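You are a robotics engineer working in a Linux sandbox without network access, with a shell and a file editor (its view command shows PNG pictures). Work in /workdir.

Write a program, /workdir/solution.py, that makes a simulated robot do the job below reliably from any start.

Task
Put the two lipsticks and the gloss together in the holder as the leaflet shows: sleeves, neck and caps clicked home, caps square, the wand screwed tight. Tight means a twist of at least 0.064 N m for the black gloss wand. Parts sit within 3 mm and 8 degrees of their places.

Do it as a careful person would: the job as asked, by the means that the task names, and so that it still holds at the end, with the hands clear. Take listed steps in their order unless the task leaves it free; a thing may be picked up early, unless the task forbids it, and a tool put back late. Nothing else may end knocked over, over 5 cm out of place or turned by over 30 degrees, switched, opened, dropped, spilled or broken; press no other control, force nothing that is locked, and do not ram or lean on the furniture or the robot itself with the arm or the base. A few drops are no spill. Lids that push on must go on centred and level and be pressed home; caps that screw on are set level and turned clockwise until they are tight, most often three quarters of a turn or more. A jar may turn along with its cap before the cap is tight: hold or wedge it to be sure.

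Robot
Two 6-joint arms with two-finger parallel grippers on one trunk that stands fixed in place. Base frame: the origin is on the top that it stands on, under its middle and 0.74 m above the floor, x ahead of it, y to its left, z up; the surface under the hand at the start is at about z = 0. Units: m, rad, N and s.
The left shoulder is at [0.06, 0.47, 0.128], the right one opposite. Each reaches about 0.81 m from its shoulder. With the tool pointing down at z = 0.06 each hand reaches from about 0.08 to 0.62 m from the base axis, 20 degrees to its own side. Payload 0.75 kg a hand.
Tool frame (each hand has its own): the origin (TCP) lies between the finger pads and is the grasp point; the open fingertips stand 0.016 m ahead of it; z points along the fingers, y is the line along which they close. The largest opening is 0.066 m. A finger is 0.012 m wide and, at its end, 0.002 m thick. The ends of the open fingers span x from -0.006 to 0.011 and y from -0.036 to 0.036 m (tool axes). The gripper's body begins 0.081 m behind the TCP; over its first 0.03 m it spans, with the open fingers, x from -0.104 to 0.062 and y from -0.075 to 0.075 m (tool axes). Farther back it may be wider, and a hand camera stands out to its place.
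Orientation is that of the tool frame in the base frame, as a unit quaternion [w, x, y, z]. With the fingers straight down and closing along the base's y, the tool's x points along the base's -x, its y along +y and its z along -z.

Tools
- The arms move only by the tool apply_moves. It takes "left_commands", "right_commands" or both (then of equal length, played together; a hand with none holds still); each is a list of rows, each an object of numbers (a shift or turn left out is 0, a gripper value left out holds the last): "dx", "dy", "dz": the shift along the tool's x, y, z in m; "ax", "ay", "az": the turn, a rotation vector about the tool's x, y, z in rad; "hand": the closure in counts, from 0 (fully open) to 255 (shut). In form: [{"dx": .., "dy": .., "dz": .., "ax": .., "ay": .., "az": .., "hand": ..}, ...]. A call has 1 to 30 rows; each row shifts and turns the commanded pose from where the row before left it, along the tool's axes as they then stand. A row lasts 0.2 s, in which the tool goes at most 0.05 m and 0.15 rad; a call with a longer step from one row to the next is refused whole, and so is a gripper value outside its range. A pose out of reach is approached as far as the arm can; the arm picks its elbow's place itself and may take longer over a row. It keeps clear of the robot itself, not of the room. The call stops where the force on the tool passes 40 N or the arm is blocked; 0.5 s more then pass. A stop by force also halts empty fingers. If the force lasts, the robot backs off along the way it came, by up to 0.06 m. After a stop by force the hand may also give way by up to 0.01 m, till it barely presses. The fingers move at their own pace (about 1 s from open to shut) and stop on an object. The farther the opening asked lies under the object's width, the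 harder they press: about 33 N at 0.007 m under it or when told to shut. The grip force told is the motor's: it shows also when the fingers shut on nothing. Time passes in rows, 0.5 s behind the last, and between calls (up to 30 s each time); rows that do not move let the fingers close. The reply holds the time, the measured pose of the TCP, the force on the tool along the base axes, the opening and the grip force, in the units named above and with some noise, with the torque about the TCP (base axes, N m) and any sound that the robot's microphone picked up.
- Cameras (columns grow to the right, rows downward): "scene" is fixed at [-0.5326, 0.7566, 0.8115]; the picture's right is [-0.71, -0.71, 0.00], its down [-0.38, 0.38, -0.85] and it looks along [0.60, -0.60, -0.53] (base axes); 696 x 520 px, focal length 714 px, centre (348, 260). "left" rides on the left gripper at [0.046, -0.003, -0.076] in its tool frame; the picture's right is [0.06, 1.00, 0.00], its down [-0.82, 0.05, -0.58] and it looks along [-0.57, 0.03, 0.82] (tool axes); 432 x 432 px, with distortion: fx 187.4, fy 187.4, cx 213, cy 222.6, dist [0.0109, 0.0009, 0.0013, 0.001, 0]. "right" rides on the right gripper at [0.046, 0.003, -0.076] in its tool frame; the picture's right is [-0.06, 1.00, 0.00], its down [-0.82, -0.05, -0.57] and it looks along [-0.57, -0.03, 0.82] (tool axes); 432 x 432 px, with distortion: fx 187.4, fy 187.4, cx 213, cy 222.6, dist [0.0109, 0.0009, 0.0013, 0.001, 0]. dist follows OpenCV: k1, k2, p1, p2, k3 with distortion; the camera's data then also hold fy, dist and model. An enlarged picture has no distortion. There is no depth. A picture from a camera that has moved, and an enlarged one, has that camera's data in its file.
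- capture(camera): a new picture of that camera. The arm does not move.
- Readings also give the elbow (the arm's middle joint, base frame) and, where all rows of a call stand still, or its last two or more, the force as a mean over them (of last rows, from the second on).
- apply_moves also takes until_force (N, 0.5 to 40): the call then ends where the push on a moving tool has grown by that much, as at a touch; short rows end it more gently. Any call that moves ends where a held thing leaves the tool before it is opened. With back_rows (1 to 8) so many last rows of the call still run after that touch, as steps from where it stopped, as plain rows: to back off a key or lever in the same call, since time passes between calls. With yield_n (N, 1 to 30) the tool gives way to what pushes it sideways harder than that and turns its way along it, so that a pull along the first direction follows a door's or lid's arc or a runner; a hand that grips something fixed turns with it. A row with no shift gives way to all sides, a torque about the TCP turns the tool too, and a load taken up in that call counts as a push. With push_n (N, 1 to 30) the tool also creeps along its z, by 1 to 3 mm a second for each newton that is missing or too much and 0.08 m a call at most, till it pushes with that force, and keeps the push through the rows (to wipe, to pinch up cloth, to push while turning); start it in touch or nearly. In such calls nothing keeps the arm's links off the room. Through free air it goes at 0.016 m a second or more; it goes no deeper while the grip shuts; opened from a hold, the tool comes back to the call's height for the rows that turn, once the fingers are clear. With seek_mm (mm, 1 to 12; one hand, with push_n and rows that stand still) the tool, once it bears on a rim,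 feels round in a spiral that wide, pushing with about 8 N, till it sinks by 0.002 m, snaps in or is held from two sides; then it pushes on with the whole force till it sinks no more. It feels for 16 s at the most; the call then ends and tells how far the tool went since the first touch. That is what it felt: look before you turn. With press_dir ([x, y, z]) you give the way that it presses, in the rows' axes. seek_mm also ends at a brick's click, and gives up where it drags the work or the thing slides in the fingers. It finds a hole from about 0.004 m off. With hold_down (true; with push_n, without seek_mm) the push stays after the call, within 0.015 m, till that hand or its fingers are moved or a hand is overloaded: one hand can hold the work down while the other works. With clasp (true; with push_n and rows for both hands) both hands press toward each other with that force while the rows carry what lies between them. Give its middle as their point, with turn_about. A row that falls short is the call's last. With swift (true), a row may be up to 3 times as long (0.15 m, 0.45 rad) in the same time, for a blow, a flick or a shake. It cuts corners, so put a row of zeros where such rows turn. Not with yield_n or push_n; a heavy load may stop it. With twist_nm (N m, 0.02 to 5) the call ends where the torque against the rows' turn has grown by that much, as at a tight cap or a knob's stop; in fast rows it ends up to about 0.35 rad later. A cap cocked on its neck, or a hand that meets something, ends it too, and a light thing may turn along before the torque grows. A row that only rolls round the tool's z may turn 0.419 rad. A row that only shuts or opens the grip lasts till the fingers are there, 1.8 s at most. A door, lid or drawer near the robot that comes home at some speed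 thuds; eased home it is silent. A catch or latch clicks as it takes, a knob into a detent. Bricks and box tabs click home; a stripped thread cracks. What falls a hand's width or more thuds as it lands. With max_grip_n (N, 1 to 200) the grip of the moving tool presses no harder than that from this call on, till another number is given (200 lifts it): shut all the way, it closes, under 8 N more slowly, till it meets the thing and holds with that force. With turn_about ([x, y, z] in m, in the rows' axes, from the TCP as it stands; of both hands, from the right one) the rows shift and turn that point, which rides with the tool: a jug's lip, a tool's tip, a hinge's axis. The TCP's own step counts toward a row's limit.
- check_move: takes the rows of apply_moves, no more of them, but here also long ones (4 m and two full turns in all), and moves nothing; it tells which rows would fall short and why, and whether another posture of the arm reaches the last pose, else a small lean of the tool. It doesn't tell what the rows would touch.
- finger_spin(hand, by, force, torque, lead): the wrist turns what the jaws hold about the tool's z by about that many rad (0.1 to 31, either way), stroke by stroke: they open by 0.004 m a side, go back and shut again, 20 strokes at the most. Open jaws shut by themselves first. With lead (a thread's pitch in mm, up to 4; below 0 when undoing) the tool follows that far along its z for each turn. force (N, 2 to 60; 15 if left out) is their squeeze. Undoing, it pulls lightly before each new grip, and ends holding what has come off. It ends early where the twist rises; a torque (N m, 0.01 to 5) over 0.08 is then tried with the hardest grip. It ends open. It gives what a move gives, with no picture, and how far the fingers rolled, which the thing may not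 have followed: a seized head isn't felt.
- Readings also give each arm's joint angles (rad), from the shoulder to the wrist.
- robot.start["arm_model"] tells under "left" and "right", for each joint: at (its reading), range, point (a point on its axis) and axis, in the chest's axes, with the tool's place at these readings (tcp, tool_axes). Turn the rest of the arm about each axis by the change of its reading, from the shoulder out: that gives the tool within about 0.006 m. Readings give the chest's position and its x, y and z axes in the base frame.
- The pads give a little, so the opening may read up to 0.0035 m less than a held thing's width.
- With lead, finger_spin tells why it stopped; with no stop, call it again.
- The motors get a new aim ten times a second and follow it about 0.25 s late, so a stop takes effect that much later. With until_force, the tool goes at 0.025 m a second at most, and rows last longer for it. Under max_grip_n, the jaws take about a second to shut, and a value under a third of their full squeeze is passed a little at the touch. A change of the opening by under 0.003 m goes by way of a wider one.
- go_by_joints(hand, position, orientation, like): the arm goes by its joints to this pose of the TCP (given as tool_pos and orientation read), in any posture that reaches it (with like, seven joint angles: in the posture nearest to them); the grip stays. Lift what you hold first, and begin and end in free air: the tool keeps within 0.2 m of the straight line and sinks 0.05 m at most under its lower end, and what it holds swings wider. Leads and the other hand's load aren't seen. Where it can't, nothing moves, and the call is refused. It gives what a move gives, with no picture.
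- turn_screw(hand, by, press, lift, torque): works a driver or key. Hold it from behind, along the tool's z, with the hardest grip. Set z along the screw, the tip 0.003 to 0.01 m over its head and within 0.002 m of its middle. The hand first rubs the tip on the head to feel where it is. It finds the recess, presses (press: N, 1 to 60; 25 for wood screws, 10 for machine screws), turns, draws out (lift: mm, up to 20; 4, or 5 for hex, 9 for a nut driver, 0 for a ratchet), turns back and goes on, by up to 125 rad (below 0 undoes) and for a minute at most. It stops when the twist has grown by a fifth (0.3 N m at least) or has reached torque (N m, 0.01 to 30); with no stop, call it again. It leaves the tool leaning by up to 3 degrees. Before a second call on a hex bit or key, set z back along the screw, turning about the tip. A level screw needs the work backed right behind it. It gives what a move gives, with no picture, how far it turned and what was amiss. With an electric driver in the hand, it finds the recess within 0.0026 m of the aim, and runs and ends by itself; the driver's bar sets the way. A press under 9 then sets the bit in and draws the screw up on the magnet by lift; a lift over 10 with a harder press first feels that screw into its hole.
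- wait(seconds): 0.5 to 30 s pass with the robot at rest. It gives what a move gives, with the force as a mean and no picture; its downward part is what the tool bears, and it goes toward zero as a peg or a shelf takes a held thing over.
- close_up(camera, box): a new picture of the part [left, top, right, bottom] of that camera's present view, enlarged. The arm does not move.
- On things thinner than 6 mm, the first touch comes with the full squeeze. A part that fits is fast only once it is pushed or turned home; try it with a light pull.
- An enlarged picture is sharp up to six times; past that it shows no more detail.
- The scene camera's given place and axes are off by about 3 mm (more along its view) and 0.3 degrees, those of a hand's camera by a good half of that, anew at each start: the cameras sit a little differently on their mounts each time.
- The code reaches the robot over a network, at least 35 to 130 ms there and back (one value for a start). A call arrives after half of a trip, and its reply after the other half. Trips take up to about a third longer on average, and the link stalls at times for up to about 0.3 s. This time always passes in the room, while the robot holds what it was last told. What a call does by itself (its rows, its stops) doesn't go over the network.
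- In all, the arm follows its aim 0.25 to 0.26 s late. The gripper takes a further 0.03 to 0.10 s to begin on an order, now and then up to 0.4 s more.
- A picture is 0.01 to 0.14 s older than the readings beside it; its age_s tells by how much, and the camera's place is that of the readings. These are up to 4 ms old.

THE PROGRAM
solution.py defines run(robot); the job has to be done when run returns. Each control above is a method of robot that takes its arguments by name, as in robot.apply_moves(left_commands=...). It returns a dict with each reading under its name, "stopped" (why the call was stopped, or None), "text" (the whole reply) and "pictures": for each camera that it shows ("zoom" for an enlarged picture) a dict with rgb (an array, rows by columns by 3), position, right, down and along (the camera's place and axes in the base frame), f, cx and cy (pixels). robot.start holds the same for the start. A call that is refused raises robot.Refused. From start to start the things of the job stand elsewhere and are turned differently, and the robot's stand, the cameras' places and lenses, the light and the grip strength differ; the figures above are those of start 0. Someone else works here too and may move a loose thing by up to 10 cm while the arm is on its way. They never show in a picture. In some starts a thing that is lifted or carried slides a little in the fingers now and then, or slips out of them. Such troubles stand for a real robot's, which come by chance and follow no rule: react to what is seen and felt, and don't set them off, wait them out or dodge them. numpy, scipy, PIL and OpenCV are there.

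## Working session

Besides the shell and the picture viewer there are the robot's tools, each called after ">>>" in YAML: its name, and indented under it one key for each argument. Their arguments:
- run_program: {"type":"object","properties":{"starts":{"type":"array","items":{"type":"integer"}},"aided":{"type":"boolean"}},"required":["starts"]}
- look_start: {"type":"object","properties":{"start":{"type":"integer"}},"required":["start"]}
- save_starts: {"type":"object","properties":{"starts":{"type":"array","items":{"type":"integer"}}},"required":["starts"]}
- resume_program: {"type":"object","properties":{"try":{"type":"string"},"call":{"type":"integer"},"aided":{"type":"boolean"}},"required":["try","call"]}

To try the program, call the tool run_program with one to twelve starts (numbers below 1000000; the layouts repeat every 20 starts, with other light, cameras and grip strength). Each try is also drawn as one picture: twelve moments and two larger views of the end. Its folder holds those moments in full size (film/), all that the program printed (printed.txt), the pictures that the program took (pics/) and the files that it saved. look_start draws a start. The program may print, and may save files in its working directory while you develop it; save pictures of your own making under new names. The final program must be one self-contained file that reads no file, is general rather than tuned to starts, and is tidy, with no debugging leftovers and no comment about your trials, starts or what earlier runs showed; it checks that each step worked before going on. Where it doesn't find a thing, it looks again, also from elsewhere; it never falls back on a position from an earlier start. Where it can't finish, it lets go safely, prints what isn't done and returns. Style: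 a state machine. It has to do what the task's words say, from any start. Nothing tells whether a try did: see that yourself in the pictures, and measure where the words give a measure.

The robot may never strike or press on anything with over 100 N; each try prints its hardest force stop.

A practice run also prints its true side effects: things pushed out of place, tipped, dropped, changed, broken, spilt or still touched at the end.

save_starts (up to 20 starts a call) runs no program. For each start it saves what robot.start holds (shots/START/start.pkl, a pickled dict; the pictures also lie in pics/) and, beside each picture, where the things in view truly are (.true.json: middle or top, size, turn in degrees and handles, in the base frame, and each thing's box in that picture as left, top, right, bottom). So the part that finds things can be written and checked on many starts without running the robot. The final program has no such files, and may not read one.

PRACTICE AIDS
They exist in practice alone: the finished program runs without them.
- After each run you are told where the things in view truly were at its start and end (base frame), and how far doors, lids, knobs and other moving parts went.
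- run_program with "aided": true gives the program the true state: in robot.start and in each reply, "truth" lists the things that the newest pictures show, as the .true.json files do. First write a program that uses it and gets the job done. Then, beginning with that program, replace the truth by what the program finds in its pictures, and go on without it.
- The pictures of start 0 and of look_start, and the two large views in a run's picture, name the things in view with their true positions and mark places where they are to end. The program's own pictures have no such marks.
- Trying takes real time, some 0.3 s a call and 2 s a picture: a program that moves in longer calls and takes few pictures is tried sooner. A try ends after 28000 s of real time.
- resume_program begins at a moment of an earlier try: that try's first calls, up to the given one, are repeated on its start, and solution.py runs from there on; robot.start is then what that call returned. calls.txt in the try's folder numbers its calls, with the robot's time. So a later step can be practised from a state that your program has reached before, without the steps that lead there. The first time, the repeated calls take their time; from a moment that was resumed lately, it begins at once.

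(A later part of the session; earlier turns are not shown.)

```bash
cd /workdir && wc -l runs/024*/trace.txt && cut -c1-210 runs/024_start202/trace.txt | head -150
```

```text
  1459 runs/024_start200/trace.txt
   704 runs/024_start202/trace.txt
  2163 total
[0 t0] orient garnet case
[0 t0] survey garnet case
        travel 11 [ 0.  -1.7  3.3] [-1.1 -1.  -0. ]
        travel 9 [-0.2 -0.1  6.1] [ 0.9 -0.7  0.2]
        travel 5 [-3.8 -1.9  3.8] [ 0.3 -0.3 -0.1]
        travel 15 [ 3.   0.9 -1.3] [-0.2  0.1 -0.3]
        travel 7 [1.7 0.6 0.5] [ 0.2 -0.   0.4]
        travel 29 [ 0.4 -0.2 -1.4] [0.3 0.2 0.1]
        travel 17 [0.1 0.3 1.7] [-0.5  0.  -0.1]
        travel 12 [-0.6  2.6  1.7] [-0.   0.  -0.1]
        travel 5 [-0.3 -2.  -0.3] [-0.1 -0.1 -0.1]
        travel 15 [ 2.4  0.5 -1.2] [0.1 0.1 0.5]
        travel 7 [ 1.  -3.3  1.4] [-0.2 -0.3 -0.3]
        travel 28 [-1.   1.7 -1. ] [-0.1  0.5 -0.1]
     garnet case [369.4 198.1  20.1] tilt 0 | true tilt 0 err [-0.   0.   0.1] yaw err -0 true 31.0 score 0.72 margin 211  
     petal case [124.6 -21.8  12. ] tilt 0 | true tilt 0 err [0.6 0.7 0. ] yaw err -2 true -28.0 score 0.62 margin 145  
     gloss tube [ 434.7 -185.    33. ] tilt 0 | true tilt 0 err [-0.   0.1 -0. ] yaw err -2 true 28.0 score 0.61 margin 142  
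     gold sleeve [383.2  26.1  32.1] tilt 0 | true tilt 0 err [0.1 0.  0.1] score 0.75 margin 135  
     silver sleeve [158.9 229.4  24.1] tilt 0 | true tilt 0 err [ 0.3 -0.   0.1] score 0.40 margin 138  
     garnet bullet [ 367.  -123.8   26.1] tilt 0 | true tilt 0 err [0.2 0.1 0.1] score 0.94 margin 101  
     petal bullet [150.5 101.7  18.1] tilt 0 | true tilt 0 err [0.2 0.2 0.1] score 0.63 margin 45  
     garnet cap [350.4 105.2  33.6] tilt 0 | true tilt 0 err [ 0.1  0.1 -0.4] yaw err -1 true -1.0 score 0.81 margin 54  
     petal cap [317.5 249.9  33.7] tilt 0 | true tilt 0 err [-0.1 -0.2 -0.3] yaw err -0 true -9.0 score 0.85 margin 78  
     wiper neck [170.1 -62.8  10.8] tilt 180 | true tilt 0 err [ 0.2  0.7 -0.2] score 0.47 margin 34  
     gloss wand [ 376.7 -227.    58.4] tilt 0 | true tilt 0 err [ 0.  -0.  -1.6] score 0.58 margin 0  socket
     leaflet [168.8  -0.1   0. ] board [297.1 -11.8  -2.  287.3 -11.8  -2. ] cpu 79
[42 t58] choose garnet case
     pick left c0.0 pad [369.4 198.1  26.1] hd -59 tilt -0 roll 0 op 34
[42 t58] approach garnet case
        travel 23 [0.6 1.5 5.8] [-0.3 -0.7 -0.1]
     refind True score 0.59 shift [ 0.3 -0.4 -0.1] [369.7 197.7  20. ] tilt 0 | true tilt 0 err [ 0.1 -0.4  0. ] yaw err -0 true 31.0 agree [ 10.   0. 100.]
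[46 t95] grasp garnet case
        settle 1 [-0.   1.3 -0.1] [ 0.3 -0.1  0.1]
        settle 1 [ 0.3  0.1 -0.2] [ 0.  -0.1 -0.1]
        move 6 [ 0.6 -0.6  0.1] [0.1 0.3 0.1]
        settle 1 [-0.2  0.4 -2.8] [0.  0.2 0.2]
        settle 1 [-0.9  0.5 -1.7] [ 0.1  0.3 -0. ]
        settle 1 [-0.4 -0.   0.1] [-0.   0.1 -0. ]
        move 3 [-0.1 -0.  -0.3] [-0.1 -0.1 -0. ]
     width 21.2
[54 t103] bring garnet case
        travel 12 [-0.   1.7  3. ] [-0.1 -0.2  0.2]
     to left c0.0 pad [287.6  46.3  38. ] hd -90 tilt -3 roll -0 op 30 | kept d[-0.1  0.  -0.3] r[ 0. -1. -0.] slid d[-0.8 -0.   1.8] r[-0.  -2.7 -0.1] [ 9.3 66.5] [170.  169.6]
     held [287.4  47.9  55.2] tilt 3 | true tilt 0 err [ 0.1 -0.3  0.2] yaw err 0 true 0.0
[57 t106] insert garnet case
        move 2 [ 0.3 -1.5 -0.1] [-0.2 -0.1 -0.3]
        settle 1 [-0.  -0.3  0.3] [ 0.1  0.1 -0.1]
        settle 1 [-0.2 -0.5 -1.4] [ 0.1  0.  -0.1]
        settle 1 [-0.2 -0.4 -1.6] [-0.1  0.  -0.1]
        settle 1 [ 0.1 -0.8 -0.6] [-0.1  0.  -0.1]
         [-0.1 -0.3 16.6] [3.3, -5.3, 2.1]
         [-0.1 -0.2 16.5] [1.6, -4.3, 2.0]
        move 2 [-0.9  1.3 -4.4] [ 0.1  0.  -0. ]
[66 t114] bring garnet case
        travel 7 [ 0.1 -0.7  3.6] [-0.4 -0.1 -0.2]
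     to left c0.0 pad [287.6  46.   39.2] hd -90 tilt -3 roll 0 op 30 | kept d[ 0.1 -0.  -0.3] r[-0.   0.4 -0. ] slid d[ 0.1 -0.   1.2] r[ 0.  -0.3 -0. ] [ 5.9 64.6] [169.7 169.5]
     held [287.5  45.5  56.3] tilt 1 | true tilt 2 err [ 0.1 -0.6 -0.7] yaw err -0 true 0.0
[69 t117] insert garnet case
        move 2 [-0.2  0.3  0.9] [0.1 0.1 0. ]
        settle 1 [-0.2  0.3  0.4] [ 0.2  0.1 -0.1]
        settle 1 [ 0.5 -0.7 -0. ] [-0.1 -0.   0. ]
        settle 1 [ 0.2  0.1 -1.2] [-0.1 -0.   0. ]
        settle 1 [ 0.1  0.4 -0.9] [-0.  0.  0.]
         [ 0.6 -0.6 16.3] [1.7, -1.8, 3.7]
         [ 0.5 -0.2 13.2] [-1.6, 5.5, -0.8]
         [ 0.5 -0.1 13. ] [3.6, -6.9, 0.1]
         [ 0.5 -0.3 11.9] [3.1, -8.0, 2.3]
         [-0.   0.3  9.3] [2.7, -3.6, 2.7]
         [ 0.2 -0.2  6.9] [-2.1, 2.1, 3.3]
         [-0.2 -0.3  2.1] [1.8, -2.4, 4.6]
         [-0.3 -0.1  0. ] [1.8, -4.9, -0.4]
         [-0.2 -0.5 -0.6] [2.7, -9.9, 13.2]
        move 3 [-0.3  1.5 -6.9] [0.9 0.3 0. ]
[86 t131] check garnet case
     refind True score 0.56 shift [0.1 0.2 0.5] [287.7  46.2  30.5] tilt 0 | true tilt 0 err [0.3 0.2 0.5] yaw err 0 true 0.0 agree [ 0.  91.5 91.7]
[88 t131] advance garnet case
[88 t131] choose petal case
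     pick left c0.0 pad [124.6 -21.8  18. ] hd -30 tilt 0 roll 0 op 34
[88 t131] approach petal case
        travel 19 [ 0.1 -0.1  2.9] [-0.3 -0.   0.1]
     refind True score 0.62 shift [-0.2 -1.1  0. ] [124.5 -22.9  12.1] tilt 0 | true tilt 0 err [ 0.2 -0.1  0.1] yaw err -1 true -28.0 agree [ 0.   0.  97.6]
[92 t139] grasp petal case
        settle 1 [ 0.3 -1.3  0.6] [-0.2  0.  -0.2]
        settle 1 [ 0.2 -1.3  0.4] [-0.3  0.1  0.1]
        settle 1 [ 0.2  0.3 -0.4] [ 0.  -0.1  0.3]
        move 5 [-0.7  0.7  1.1] [-0.   0.2 -0.2]
        settle 1 [-0.5  0.8 -1.2] [ 0.2  0.1 -0.2]
        settle 1 [ 0.1  0.7 -1.2] [ 0.3 -0.   0.3]
        settle 1 [ 0.2  0.6 -1. ] [ 0.3 -0.  -0.2]
        move 3 [ 0.2  0.9 -2.1] [ 0.1 -0.1 -0.1]
     width 21.2
[101 t148] bring petal case
        travel 20 [-1.2 -0.7  6.2] [-0.6 -0.3 -0. ]
     to left c0.5 pad [287.6 -12.6  34.8] hd -90 tilt -0 roll 0 op 30 | kept d[ 0.4 -0.1 -0.2] r[ 0.1 -0.3 -0.1] slid d[ 0.5 -0.1 -0.4] r[ 0.1 -0.3 -0.2] [87.1 87. ] [170.1 170.1]
     held [286.5 -12.5  60.8] tilt 1 | true tilt 0 err [ 0.2 -0.4  0.8] yaw err -1 true 1.0
[104 t153] insert petal case
        move 3 [-0.1  0.5 -1.1] [0.1 0.2 0.2]
        settle 1 [ 0.3  0.4 -1.1] [ 0.1  0.2 -0.2]
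        settle 1 [ 0.5  0.4 -0.8] [0.2 0.2 0.2]
        settle 1 [ 0.1  0.1 -0.6] [0.1 0.2 0.2]
        settle 1 [-0.1  0.2 -0.6] [0.1 0.2 0.1]
         [-0.2 -0.5 14. ] [-2.1, 5.0, -2.4]
         [-0.4 -0.3 13.8] [-1.9, 2.1, 1.9]
         [ 1.1  0.3 13.7] [-1.9, 1.9, 2.2]
        move 2 [-0.6 -0.2 -3.4] [ 0.1  0.4 -0.2]
[114 t162] bring petal case
        travel 5 [0.1 0.1 3.1] [-0.4  0.  -0.2]
     to left c0.8 pad [287.6 -12.7  34.5] hd -90 tilt -0 roll 0 op 30 | kept d[ 0.1  0.  -0.2] r[ 0.2 -0.  -0.1] slid d[ 0.1  0.  -0.3] r[ 0.2 -0.  -0.1] [90.3 90.3] [174.4 174.4]
     held [287.6 -12.   57.4] tilt 1 | true tilt 0 err [0.3 0.2 0.4] yaw err -0 true 0.0
[117 t163] insert petal case
        move 2 [0.7 0.3 0.2] [0.  0.3 0.1]
        settle 1 [ 1.4  0.4 -1.6] [ 0.  -0.2  0.1]
        settle 1 [-0.6 -0.8 -1.2] [ 0.  -0.2  0.1]
        settle 1 [-0.4 -0.7 -1. ] [ 0.  -0.2 -0.1]
        settle 1 [1.  1.3 0.5] [ 0.3 -0.  -0.1]
         [ 0.5  0.1 14.9] [4.5, -8.8, 1.0]
         [-0.3 -0.2 13.8] [-0.8, 2.1, 2.1]
         [-0.3 -0.4 11.7] [-6.9, 14.7, -1.8]
         [-0.3 -0.4 11.6] [-0.3, 1.0, 0.8]
         [-0.1 -0.4 11.5] [-1.3, 3.4, -0.4]
   #128 apply_moves stopped: stopped in row 5 (left hand): it sank and bears again, or is held from two sides; the commanded pose is now the measured one heard: None
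        move 4 [ 1.3 -1.5 11.3] [-1.3 -0.8  0.1]
[131 t181] check petal case
     refind True score 0.59 shift [0.2 0.2 1.2] [287.8 -12.   31.2] tilt 0 | true tilt 0 err [0.5 0.2 1.2] yaw err -0 true 0.0 agree [ 0.  82.1 87.2]
[133 t181] advance petal case
[133 t181] choose gloss tube
     pick right c0.1 pad [ 434.6 -185.    55. ] hd 116 tilt -0 roll -0 op 31
[133 t181] approach gloss tube
        travel 19 [ 3.9 -0.5  1.5] [-0.4 -0.2 -0.2]
        travel 17 [-0.3 -3.9  0.9] [-0.2 -0.  -0.4]
     refind True score 0.59 shift [-0.1  0.8 -0. ] [ 434.6 -184.2   33. ] tilt 0 | true tilt 0 err [-0.4  1.4 -0. ] yaw err 3 true 28.0 agree [ 10.   0. 100.]
[138 t193] grasp gloss tube
        settle 1 [ 0.9 -0.6  1.1] [ 0.2 -0.3  0. ]
        settle 1 [1.2 1.2 0.8] [ 0.2 -0.2  0.2]
        settle 1 [-0.4 -0.3 -1.8] [-0.3  0.2  0.2]
        settle 1 [-0.3 -0.3 -1.7] [-0.2  0.   0.2]
        move 6 [0.5 1.9 4.3] [ 0.1 -0.2  0.3]
     width 30.8
[143 t199] withdraw gloss tube
        move 4 [-0.9  1.  -5.3] [-0.  -0.1  0. ]
[146 t202] choose gloss tube
     pick right c0.1 pad [ 434.6 -184.2   55. ] hd 121 tilt 0 roll 0 op 31
[146 t202] approach gloss tube
        travel 3 [-1.7  0.3  3.8] [0.2 0.1 0. ]
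     refind True score 0.58 shift [ 0.8 -0.6  0. ] [ 435.3 -184.7   33. ] tilt 0 | true tilt 0 err [-0.1  0.7 -0. ] yaw err 3 true 28.0 agree [ 20.   0. 100.]
[149 t204] grasp gloss tube
        settle 1 [-1.  -1.1  0.7] [-0.2  0.3  0.2]
        settle 1 [ 1.  -0.3  1. ] [-0.1 -0.3 -0.2]
        settle 1 [1.3 0.9 1. ] [ 0.1 -0.4  0.1]
        settle 1 [0.6 1.4 1. ] [ 0.4 -0.1  0.1]
```

```bash
cd /workdir && cut -c1-200 runs/024_start202/trace.txt | tail -n +151 | grep -v "^        \(settle\|move\|travel\)" | sed 's/  */ /g' | head -300
```

```text
 width 18.0
[159 t214] bring gloss tube
 to right c0.0 pad [287.9 -70.3 71.7] hd 90 tilt -0 roll -0 op 27 | kept d[-0.6 0.3 0. ] r[-0.4 -0.6 0.1] slid d[0.1 0.3 6.9] r[-0.3 1.9 0.2] [18.1 95.2] [157.9 160.8]
 held [289.1 -67.8 73.2] tilt 1 | true tilt 1 err [-0.4 1.4 -1.8] yaw err -0 true 0.0
[162 t218] bring gloss tube
 to right c0.0 pad [287.8 -72.2 78.6] hd 90 tilt 2 roll -0 op 27 | kept d[0. 0.1 0. ] r[-0.1 0.1 0.1] slid d[0. 0. 0.1] r[-0.1 0.1 0.1] [92.2 92.2] [160.8 160.9]
 held [286.4 -70.9 77.2] tilt 0 | true tilt 0 err [-0.2 1.4 -1.8] yaw err -0 true 0.0
[165 t221] insert gloss tube
 [ 0.2 -0.1 16.6] [0.1, 0.6, 3.6]
 [ 0.5 0.4 15.3] [-0.9, 0.1, 4.2]
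 [ 0.5 0.3 14.5] [0.7, 1.1, 5.1]
 [-0. -0.6 12.3] [1.8, 1.7, 3.5]
 [ 0.5 -0.1 11.5] [1.5, 0.8, 4.2]
 [0.6 0.3 9.7] [0.3, 0.5, 4.1]
 [0.3 0.3 8.7] [1.3, 2.4, 7.7]
 [-0.2 0.4 8.3] [0.2, 2.0, 8.2]
 [-0.6 0.5 2.3] [1.2, 1.3, 4.2]
 [-0.5 0.4 -0.2] [3.1, 7.8, -1.0]
 [-0.9 0.4 -2.5] [5.2, 10.1, 8.5]
[184 t238] check gloss tube
 refind True score 0.55 shift [ 0.2 -0.1 -0.7] [288. -70.4 50.3] tilt 0 | true tilt 0 err [ 0.6 -0.1 -0.7] yaw err -0 true 0.0 agree [ 0. 81.5 95.7]
[186 t238] advance gloss tube
[186 t238] choose gold sleeve
 pick left c0.0 pad [383.2 26.1 49.1] hd -56 tilt 0 roll -0 op 28
[186 t238] approach gold sleeve
 refind True score 0.53 shift [ 0.8 -0.8 -0.1] [384. 25.3 32. ] tilt 0 | true tilt 0 err [ 0.2 -0.2 -0. ] agree [ 45. 0. 100.]
[191 t249] grasp gold sleeve
 width 14.6
[200 t258] bring gold sleeve
 to left c0.0 pad [287.7 46.4 63.5] hd -60 tilt 0 roll -0 op 24 | kept d[-0.1 0.1 0.2] r[-0.1 -0.1 -0. ] slid d[-1. 0. 0.2] r[-0.1 0.1 0. ] [18.9 64.4] [116. 128.5]
 held [291.1 44.6 82.6] tilt 0 | true tilt 1 err [ 1.3 -0. 0.6]
[203 t261] insert gold sleeve
 [ 0.4 -0.6 20.7] [1.2, -1.5, 1.4]
 [ 0.1 0.2 19.5] [0.8, -0.5, 4.3]
 [ 0.5 -0.5 17.4] [-0.4, 1.0, 2.6]
 [ 0.1 0. 15.8] [0.9, -1.0, 2.0]
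 [-0.6 0.9 12.5] [2.6, -3.5, 3.7]
 [-0.4 0.9 9.1] [1.0, -3.7, 3.8]
 [-0.3 0.9 4.3] [-6.1, 10.7, -0.3]
 [0. 0.4 4.1] [-0.9, 1.3, 1.8]
 [-0.1 -0.8 3.9] [-0.6, -1.2, 3.0]
 press [-0.7 0.1 1.3] [2.6, -3.7, 2.8]
 press [-0.8 0.9 -0.4] [1.2, -2.7, 5.3]
 #220 apply_moves stopped: None heard: snap
 press [-0.6 1.1 -1.6] [2.9, -4.7, 6.4]
[223 t279] check gold sleeve
 refind True score 0.46 shift [-0.1 0. 2. ] [287.9 45.6 50. ] tilt 0 | true tilt 0 err [ 0.1 -0. 2. ] agree [ 0. 90. 83.7]
[225 t279] advance gold sleeve
[225 t279] choose silver sleeve
 pick left c0.0 pad [158.9 229.4 41.1] hd -65 tilt 0 roll -0 op 28
[225 t279] approach silver sleeve
 refind True score 0.44 shift [ 1.6 -1.4 -0.1] [160.5 228. 24. ] tilt 0 | true tilt 0 err [ 1.3 -0.8 0. ] agree [ 35. 0. 100.]
[229 t284] grasp silver sleeve
 width 14.6
[236 t292] bring silver sleeve
 to left c0.0 pad [288.7 -13.9 64.7] hd -60 tilt -0 roll 0 op 24 | kept d[ 0.9 -0.1 -0.2] r[-0.1 0.5 0. ] slid d[ 1.1 -0. 0. ] r[ 0.1 -0.6 0. ] [42. 66.6] [119.6 120.1]
 held [286.5 -11.6 80.4] tilt 1 | true tilt 1 err [ 0.8 0.9 -0.6]
[239 t298] insert silver sleeve
 [ 0.2 -0.8 22.8] [-1.3, 0.9, 3.4]
 [ 0.2 -0.6 22.6] [-3.5, 6.7, -0.4]
[244 t302] bring silver sleeve
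 to left c0.0 pad [288.7 -13.9 64.6] hd -60 tilt -1 roll 0 op 24 | kept d[-0.2 -0. -0.1] r[ 0. -0.3 0. ] slid d[-0.2 -0. 0.1] r[-0. -0.2 -0. ] [66.3 67.1] [117.9 119.9]
 held [287.3 -12.9 76.1] tilt 0 | true tilt 1 err [0.6 0.7 0.1]
[247 t304] insert silver sleeve
 [-0.3 1.4 19. ] [-1.2, 5.3, 0.3]
 [ 0.2 -1. 19. ] [1.6, -3.4, 3.0]
 [-0.6 0.1 15.1] [-0.3, -0.3, 2.0]
 [-0.3 -0.2 14.1] [-7.5, 16.4, -3.1]
 [ 0.3 -0.9 12.9] [0.4, -2.2, 4.9]
 [ 0.2 -0.8 12.6] [-0.4, -0.5, 3.8]
 [ 0.2 -0.7 10. ] [2.1, -5.9, 3.1]
 [-0.4 0.3 3.9] [3.0, -4.8, 3.1]
 [-0.4 0.3 1.2] [-4.3, 7.4, 1.9]
 #262 apply_moves stopped: None heard: snap
 [ 0.1 -0. -0.6] [4.6, -10.4, 14.4]
[265 t320] check silver sleeve
 refind True score 0.39 shift [ 0. -0.1 -0.8] [288. -12.7 47.2] tilt 0 | true tilt 0 err [ 0.3 -0.1 -0.8] agree [ 0. 81.5 85.4]
[267 t320] advance silver sleeve
[267 t320] choose garnet bullet
 pick right c0.0 pad [ 367. -123.8 33.6] hd 49 tilt 10 roll -0 op 24
[267 t320] approach garnet bullet
 refind True score 0.54 shift [ 1.1 -0.5 -0.1] [ 368.1 -124.3 26. ] tilt 0 | true tilt 0 err [0.4 0.4 0. ] agree [ 15. 0. 100.]
[272 t331] grasp garnet bullet
 width 10.6
[280 t339] bring garnet bullet
 to right c0.3 pad [288.4 45.5 77.4] hd 70 tilt 10 roll -0 op 20 | kept d[-0. 0.1 -0.1] r[-0.1 -0.2 0. ] slid d[-2.5 0.1 8.2] r[-0.1 4.6 0. ] [37.2 42.1] [43.8 46. ]
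 held [288.7 43.7 107.2] tilt 0 | true tilt 1 err [0.7 0.2 2.2]
[283 t343] insert garnet bullet
 [-0.2 0.1 23.2] [5.4, 10.9, 2.9]
 [ 0.1 -0.1 20.2] [5.2, 7.9, 3.8]
 [-0.1 -1.1 17.4] [-1.6, -3.3, 0.8]
 [-0.3 0.9 16.8] [1.4, 1.6, 4.3]
 [-0.4 0.7 13.6] [1.3, 3.0, 4.8]
 [-0.5 0.6 10.2] [0.3, 2.6, 5.0]
 [ 0.5 -1.5 2.2] [-7.8, -16.3, -3.4]
 [0.6 0.5 1.1] [6.8, 16.3, 1.8]
 [0.3 0.8 1. ] [9.3, 17.7, 3.9]
 [0.1 0.8 0.9] [-1.6, -4.2, 3.7]
[301 t359] check garnet bullet
 refind True score 0.37 shift [ 0.1 -0.1 -5.2] [288.4 45.3 64.8] tilt 0 | true tilt 0 err [ 0.4 -0.2 -5.2] <<< agree [45. 67.8 84.4]
[303 t359] advance garnet bullet
[303 t359] choose petal bullet
 pick left c0.0 pad [150.5 101.7 25.6] hd -79 tilt 0 roll 0 op 24
[303 t359] approach petal bullet
 refind True score 0.50 shift [ 0.9 -1.5 -0.1] [151.4 100.2 18. ] tilt 0 | true tilt 0 err [ 0.4 -0.6 -0. ] agree [ 0. 0. 97.8]
[307 t369] grasp petal bullet
 width 10.5
[317 t380] bring petal bullet
 to left c0.0 pad [288.6 -13.9 77. ] hd -70 tilt 1 roll -0 op 20 | kept d[ 0.6 -0. -0. ] r[-0. 0.3 0. ] slid d[ 0.7 -0.1 1.1] r[-0. 1.6 0. ] [35.1 40.4] [36.4 39.1]
 held [287.2 -13. 107. ] tilt 0 | true tilt 1 err [ 0.4 -0.4 0. ]
[320 t383] insert petal bullet
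 [-0.1 0.8 16.3] [7.8, -18.0, 2.4]
 [-0.2 1. 13.1] [2.9, -5.7, 3.5]
 [ 0.2 -0.1 10.6] [2.4, -4.2, 3.7]
 [ 0.6 -0.2 7.4] [0.9, -4.1, 3.9]
 [ 0.7 -0.7 5.3] [1.3, -1.7, 4.4]
 [-0.5 -0.3 1.9] [-0.4, -2.2, 4.9]
 [-0. 0.1 0.7] [-4.3, 6.9, 0.2]
 [ 0.3 -0.7 0.1] [2.5, -5.0, 4.9]
 [ 0.4 -0.4 -0.2] [5.4, -11.6, 6.5]
 [ 0.4 -0.6 -0.4] [6.6, -14.7, 9.4]
[338 t400] check petal bullet
 refind True score 0.33 shift [-0.1 -0. 0.5] [288. -12.7 70.5] tilt 0 | true tilt 0 err [0.2 1. 0.5] agree [ 0. 88.4 82. ]
[340 t400] advance petal bullet
[340 t400] choose garnet cap
 pick left c0.0 pad [350.4 105.2 48.1] hd -92 tilt -0 roll 0 op 34
[340 t400] approach garnet cap
 refind True score 0.62 shift [ 1.3 -1. -0.1] [351.7 104.1 33.5] tilt 0 | true tilt 0 err [ 0.6 -0.1 -0.5] yaw err -0 true -1.0 agree [ 30. 0. 100.]
[344 t405] grasp garnet cap
 width 21.3
[351 t413] bring garnet cap
 to left c0.0 pad [288.2 46.1 84.6] hd -90 tilt 1 roll 0 op 30 | kept d[-0.2 0.1 0.3] r[-0.1 -0.3 0. ] slid d[ 0.4 -0.1 3.5] r[ 0.1 1. -0.1] [16.1 50.4] [88.9 90. ]
 held [287.7 45.8 123.5] tilt 1 | true tilt 0 err [ 0.8 0.5 -0.5] yaw err -0 true 0.0
[354 t416] insert garnet cap
 [-0.2 -0.4 51.2] [3.0, -6.3, 3.4]
 [-0.7 0.5 49.1] [3.0, -5.6, 4.5]
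 [-0.5 0.1 47.6] [2.0, -5.0, 3.9]
 [-0.1 -0.1 46.1] [1.6, -4.1, 3.9]
 [ 0.1 0.3 45.3] [0.7, -3.3, 4.0]
 [ 0.2 0.4 45.1] [-0.4, 1.7, 2.0]
 [ 0.1 0.2 44.9] [-1.5, -0.2, 4.7]
[368 t428] bring garnet cap
 to left c0.0 pad [288.1 46.2 84.7] hd -90 tilt 1 roll 0 op 30 | kept d[-0. -0. 0.1] r[ 0.1 0. -0. ] slid d[-0.1 -0. 0.2] r[0.1 0. 0. ] [51.7 51.9] [85.9 85.9]
 held [289. 45. 127.5] tilt 0 | true tilt 1 err [ 0.1 -0.4 -0.5] yaw err 0 true 0.0
[371 t429] insert garnet cap
 [-0.3 -0.8 49.1] [1.7, -5.0, 3.6]
 [-0.1 0.1 49.3] [0.6, -3.1, 2.5]
 [ 0.3 -0.3 49. ] [2.8, -5.2, 2.3]
 #380 apply_moves stopped: stopped in row 5 (left hand): it sank and bears again, or is held from two sides; the commanded pose is now the measured one heard: snap
[383 t450] check garnet cap
 refind True score 0.60 shift [0.1 0. 0.4] [288.3 45.3 67.9] tilt 0 | true tilt 0 err [ 0.4 -0. -0.1] yaw err -1 true 1.0 agree [ 0. 81.1 79.4]
[385 t450] advance garnet cap
[385 t450] choose petal cap
 pick left c0.0 pad [317.5 250. 48.2] hd -9 tilt 0 roll -0 op 34
[385 t450] approach petal cap
 refind True score 0.75 shift [ 1.2 -0.8 -0.2] [318.7 249.1 33.5] tilt 0 | true tilt 0 err [ 0.3 -0.2 -0.5] yaw err -1 true -9.0 agree [ 85. 0. 100.]
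[389 t456] grasp petal cap
 width 21.1
[395 t464] bring petal cap
 to left c0.0 pad [288.1 -12.5 82.3] hd -90 tilt 0 roll -0 op 30 | kept d[0.2 0.2 0.2] r[-0.3 0.3 -0. ] slid d[0.2 0.2 0.8] r[-0.1 1. 0. ] [78.1 82.8] [84.9 85.9]
 held [288.5 -11.7 129.4] tilt 1 | true tilt 1 err [ 0.6 -0.1 0.4] yaw err -1 true 1.0
[398 t468] insert petal cap
 [ 1. 0.3 51.7] [-4.7, 9.1, -5.5]
 [ 1. 0.5 50.8] [6.1, -15.9, 3.6]
 [ 0.4 0.8 42.3] [6.9, -12.5, 0.4]
 [ 0.2 -0.5 39.9] [9.5, -19.9, 3.5]
 [-0.5 0.1 35.9] [9.1, -20.5, 2.9]
 [-0.3 0. 28.8] [8.9, -20.1, 2.7]
 [-0.9 -0.4 28.1] [4.7, -12.8, 4.8]
 [ 0.3 -0.6 23.8] [2.4, -6.2, 2.4]
 [ 0.4 -0.6 23.7] [-2.4, 5.7, 1.3]
 [ 0.2 0.2 21. ] [1.7, -4.1, 3.6]
 [ 0.6 -0.8 18.7] [1.1, -2.8, 4.3]
 [-0.8 -0.3 13.8] [-1.2, 3.1, 3.3]
 [-0.9 -0.2 7.8] [5.5, -12.2, 0.6]
 [-0.6 -0.2 5.4] [8.5, -16.6, 2.0]
 [-0.7 0.3 0.8] [7.7, -17.3, 5.5]
 [-0.5 -0.1 1.1] [-7.0, 15.5, -0.8]
 [-0.5 -0.3 1. ] [-5.6, 12.3, 1.4]
 press [-0.2 -0.3 0.5] [2.2, -4.5, 11.1]
 #422 apply_moves stopped: None heard: snap
 press [ 0. -0.5 -0.6] [4.5, -10.2, 19.5]
[425 t491] check petal cap
 refind True score 0.64 shift [ 0.2 -0.1 1.3] [288.3 -12.8 68.8] tilt 0 | true tilt 0 err [ 0.4 -0.2 0.8] yaw err -0 true 1.0 agree [ 0. 74.6 82.2]
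[427 t491] advance petal cap
[427 t491] choose wiper neck
 pick left c0.5 pad [169.3 -63. 11.8] hd -170 tilt -35 roll 0 op 30
[427 t491] approach wiper neck
 refind True score 0.44 shift [ 2. -0.9 0.2] [172.1 -63.8 11. ] tilt 180 | true tilt 0 err [1.5 0.7 0. ] agree [ 5. 0. 100.]
[430 t496] grasp wiper neck
 width 16.7
[440 t507] bring wiper neck
 to left c8.9 pad [409. 337.5 9.5] hd -135 tilt 55 roll -0 op 26 | kept d[-0.2 0. -0.2] r[0. 1.1 0. ] slid d[-2.5 0. 7.4] r[ 0. -11.2 0. ] [10.2 32.2] [108.1 138. ]
 held [404. 334.8 30.1] tilt 79 | true tilt 88 err [-4.5 -6.2 4.1] <<<
[443 t513] recover wiper neck
[446 t518] survey wiper neck
 wiper neck [409.7 341.1 9. ] tilt 105 | true tilt 105 err [ 0.3 -0.1 1. ] score 0.46 margin 10 rival 
 gloss wand [ 377.3 -227.8 58.4] tilt 0 | true tilt 0 err [ 0. -0.1 -1.6] score 0.56 margin 0 socket
 leaflet [168.6 0. 0. ] board [297.7 -12.6 -2.1 288. -12.6 -2.1] cpu 23
[490 t572] choose wiper neck
[490 t572] inspect wiper neck
 refind True score 0.49 shift [ 1. 0. -0.2] [410.7 341.1 8.8] tilt 105 | true tilt 105 err [ 1.3 -0.1 0.8] agree [0. 0. 0.]
 [410.5 341. 9. ] tilt 105 | true tilt 105 err [ 1.1 -0.2 1. ] margin 37
[493 t592] choose wiper neck
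 pick left c1.4 pad [410. 340.4 9.8] hd -133 tilt 60 roll -1 op 30
[493 t592] approach wiper neck
 refind True score 0.27 shift [-1. -1.8 -0. ] [409.5 339.2 8.9] tilt 105 | true tilt 105 err [ 0.1 -2. 0.9] agree [34.4 0. 55. ]
[498 t607] grasp wiper neck
 width 16.0
[508 t618] bring wiper neck
 to left c4.6 pad [198.3 68.3 18.2] hd -120 tilt -45 roll 0 op 26 | kept d[-0.1 0. -0.7] r[ 0.1 -2.2 0.1] slid d[ 4. -0.1 -1. ] r[-0. 6.9 -0. ] [44.2 75.5] [142.4 144. ]
 held [198.6 69.4 43.8] tilt 6 | true tilt 0 err [0.7 0.9 1.8]
[511 t624] bring wiper neck
 to left c4.0 pad [287.5 -70.8 82.8] hd 180 tilt -38 roll -0 op 26 | kept d[-0. -0. -0.1] r[0. 0. 0.] slid d[-1.1 0.1 -1.6] r[-0. -4.6 -0. ] [60.8 68.8] [143.6 143.1]
 held [286.7 -73.3 111.1] tilt 0 | true tilt 7 err [1.1 0.3 2.1]
[514 t628] insert wiper neck
 [ 0. -0.2 12.9] [-2.2, 11.2, -0.2]
 [-0.2 -0.5 12.7] [-0.2, 3.2, 1.8]
[520 t634] bring wiper neck
 to left c4.0 pad [287.4 -70.8 82.8] hd 180 tilt -38 roll -0 op 26 | kept d[ 0. -0. 0.1] r[-0. 0.2 -0. ] slid d[-0.9 0. -1.7] r[-0.1 -4.3 -0.1] [59.5 66.2] [142.7 142.6]
 held [287.9 -70.8 110.7] tilt 0 | true tilt 7 err [ 1.3 -0.1 4.7] <<<
[523 t636] insert wiper neck
 [-0.4 0.2 10.3] [-0.7, 11.7, -0.1]
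 [-0.4 0.1 10.2] [-1.2, 1.7, 1.1]
[533 t661] bring wiper neck
 to left c4.0 pad [287.3 -70.9 82.8] hd 180 tilt -38 roll -0 op 26 | kept d[ 0.1 -0. 0.1] r[ 0. -0.5 0. ] slid d[-0.9 0.1 -2.3] r[-0. -5.6 -0. ] [57. 59.5] [145.1 139.3]
 held [286.6 -72.1 107.3] tilt 1 | true tilt 10 err [1. 0.6 1.3]
[536 t663] insert wiper neck
 [-0.6 0.7 11.7] [-1.9, 11.8, -0.5]
 [-0.8 -0.6 10.5] [1.2, -9.7, -1.0]
 [-0.5 -1.1 9.7] [0.9, -13.6, 0.4]
 [ 0.6 -0.8 8.4] [1.1, -5.4, 0.7]
 [ 0.6 -0.7 8.1] [-0.9, 5.2, 3.8]
 [ 0.7 -0.3 7.7] [1.4, -5.6, 4.6]
[549 t674] bring wiper neck
 to left c4.1 pad [287.3 -70.9 82.9] hd 180 tilt -39 roll -0 op 26 | kept d[-0.1 -0. 0.1] r[ 0. -0.2 0. ] slid d[ 0.1 -0. -0.1] r[ 0. -0.1 0. ] [61. 64.7] [141.3 145.4]
 held [287.1 -69.7 112.2] tilt 0 | true tilt 9 err [ 1.5 -0. 2.2] <<<
[552 t676] insert wiper neck
 [ 0.2 0.8 10. ] [1.6, -12.7, 1.6]
 [0. 0.5 9. ] [-1.8, 9.8, 0.9]
 [0.5 0.6 8.5] [-0.7, 7.5, 2.0]
 [ 1.2 -0.8 7.7] [1.5, -8.3, 4.3]
 [ 1.2 -0.7 7.6] [1.6, -8.5, 6.1]
 [ 1.3 -0.3 7.3] [0.7, -2.1, 5.3]
[566 t704] bring wiper neck
 to left c4.1 pad [287.2 -70.9 82.9] hd 180 tilt -38 roll -0 op 26 | kept d[0.1 0. 0. ] r[0. 0.3 0. ] slid d[ 0.2 0. -0.1] r[-0. 0.5 -0. ] [57.9 57.8] [144.9 144.3]
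 held [287.3 -70.8 104.8] tilt 0 | true tilt 9 err [ 1.7 -0. 1.8] <<<
[569 t706] insert wiper neck
 [-0.2 -0.8 11.6] [2.2, -11.2, 1.4]
 [-0.2 -0.1 9.5] [-0.6, 3.6, 2.7]
 [ 0.3 -0.3 9.6] [1.3, -6.6, 2.4]
 [ 0.2 -0. 7.8] [0.5, -6.4, 6.8]
 [ 0.7 -0.1 7.7] [1.5, -7.3, 6.5]
 [0.8 0. 7.6] [-0.2, 3.1, 5.8]
[582 t717] bring wiper neck
 to left c4.0 pad [287.4 -70.9 82.9] hd 180 tilt -39 roll -0 op 26 | kept d[-0.2 0. -0.1] r[ 0. -0.7 0. ] slid d[-0.8 0. -2.6] r[-0. -5.1 -0. ] [52.5 53.2] [142.2 139.2]
 held [286.5 -68.3 109.2] tilt 1 | true tilt 10 err [1.9 0.5 2.2] <<<
[585 t718] insert wiper neck
 [ 0. -0. 9.4] [2.4, -11.4, 1.8]
 [ 0.5 -0.1 8.2] [0.5, -5.5, 5.6]
 [ 0.4 -0.2 7.9] [0.8, -6.7, 6.0]
 [ 0.2 -0.5 7.9] [-2.8, 17.0, -0.1]
[597 t746] bring wiper neck
 to left c4.2 pad [287.3 -71. 82.9] hd 180 tilt -38 roll -0 op 26 | kept d[ 0.1 -0. 0.2] r[0. 0.6 0. ] slid d[-1. 0.1 -2.2] r[-0. -5.3 -0. ] [57.7 61.4] [145.3 140.3]
 held [284.8 -72.4 110.9] tilt 0 | true tilt 9 err [1.2 0.3 2.9] <<<
[600 t747] insert wiper neck
 [-0.1 0.5 12.9] [0.8, -5.0, 4.4]
 [-0. 0.4 12.8] [-1.3, 13.4, -1.5]
[609 t755] bring wiper neck
 to left c4.1 pad [287.9 -68.6 82.7] hd 90 tilt -37 roll 0 op 26 | kept d[-0.4 -0. -0. ] r[-0. -0.9 -0. ] slid d[1.5 0. 0.8] r[0. 1.1 0. ] [36.3 68.4] [143. 148.1]
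 held [291. -71.4 108.2] tilt 1 | true tilt 10 err [ 0.3 -0.6 3.2] <<<
[613 t766] insert wiper neck
 [-0.5 -0.2 11.4] [0.7, -1.5, 4.8]
 [-0.4 -0.4 11. ] [-1.4, 0.3, 3.4]
[623 t792] bring wiper neck
 to left c3.8 pad [285.7 -70.9 82.7] hd 180 tilt -37 roll 0 op 26 | kept d[-0.1 -0. -0.1] r[-0.1 0.1 -0. ] slid d[-0.4 0.1 0.5] r[ 0. -7.1 0. ] [11. 64.3] [142.8 145.7]
 held [288.4 -72.2 107.7] tilt 8 | true tilt 13 err [-0.2 0.5 2.7] <<<
[627 t802] bring wiper neck
 to left c5.4 pad [284.8 -70.9 83. ] hd 180 tilt -44 roll 0 op 26 | kept d[ 0.2 -0. -0. ] r[-0. 0.7 -0. ] slid d[1.4 0. 2.4] r[0. 6.4 0. ] [70.5 74. ] [147. 156.1]
 held [287.7 -70.2 106.9] tilt 0 | true tilt 6 err [0. 0.5 3.9] <<<
[630 t804] insert wiper neck
 [-0.3 -0.4 11.9] [0.5, -6.8, 1.8]
 [-0.1 0.1 10.9] [-1.4, 11.3, 0.2]
 [-0.1 -0. 10.8] [-1.5, 17.9, -0.7]
 [-0.4 -0.1 10.2] [-1.6, -3.7, 3.0]
 [-0. -0.3 8.1] [-1.3, 11.2, 2.1]
 [ 0.2 -0.3 8.1] [-2.3, 11.9, 1.7]
 [ 0.4 -0.1 8. ] [0.3, -1.0, 0.9]
[644 t816] bring wiper neck
 to left c5.2 pad [284.8 -70.9 82.9] hd 180 tilt -43 roll 0 op 26 | kept d[ 0.1 -0. -0. ] r[-0. 0.4 -0. ] slid d[1.7 0. 1.8] r[0. 6.2 0. ] [65.2 70. ] [146.9 155.2]
 held [287.8 -71.4 112.9] tilt 1 | true tilt 6 err [0.2 0.4 2.9] <<<
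[647 t818] insert wiper neck
 [-0.2 -1.1 11.8] [-0.6, -8.9, -0.2]
 [-0.1 -0.7 11.6] [-1.5, 10.0, -0.1]
[657 t844] bring wiper neck
 to left c5.1 pad [284.9 -70.8 82.7] hd 180 tilt -44 roll 0 op 26 | kept d[-0.1 0. -0.2] r[ 0. -0.6 0. ] slid d[ 1.8 -0. 1.4] r[0. 5.9 0. ] [73.9 74.3] [145.6 155.3]
 held [286.9 -70.1 107.2] tilt 1 | true tilt 7 err [-0.8 0.7 4.2] <<<
[660 t845] insert wiper neck
 [0.2 0.9 8.1] [0.8, -12.3, 3.3]
 [0.2 0.5 8.1] [-0.6, 9.3, -0.2]
```

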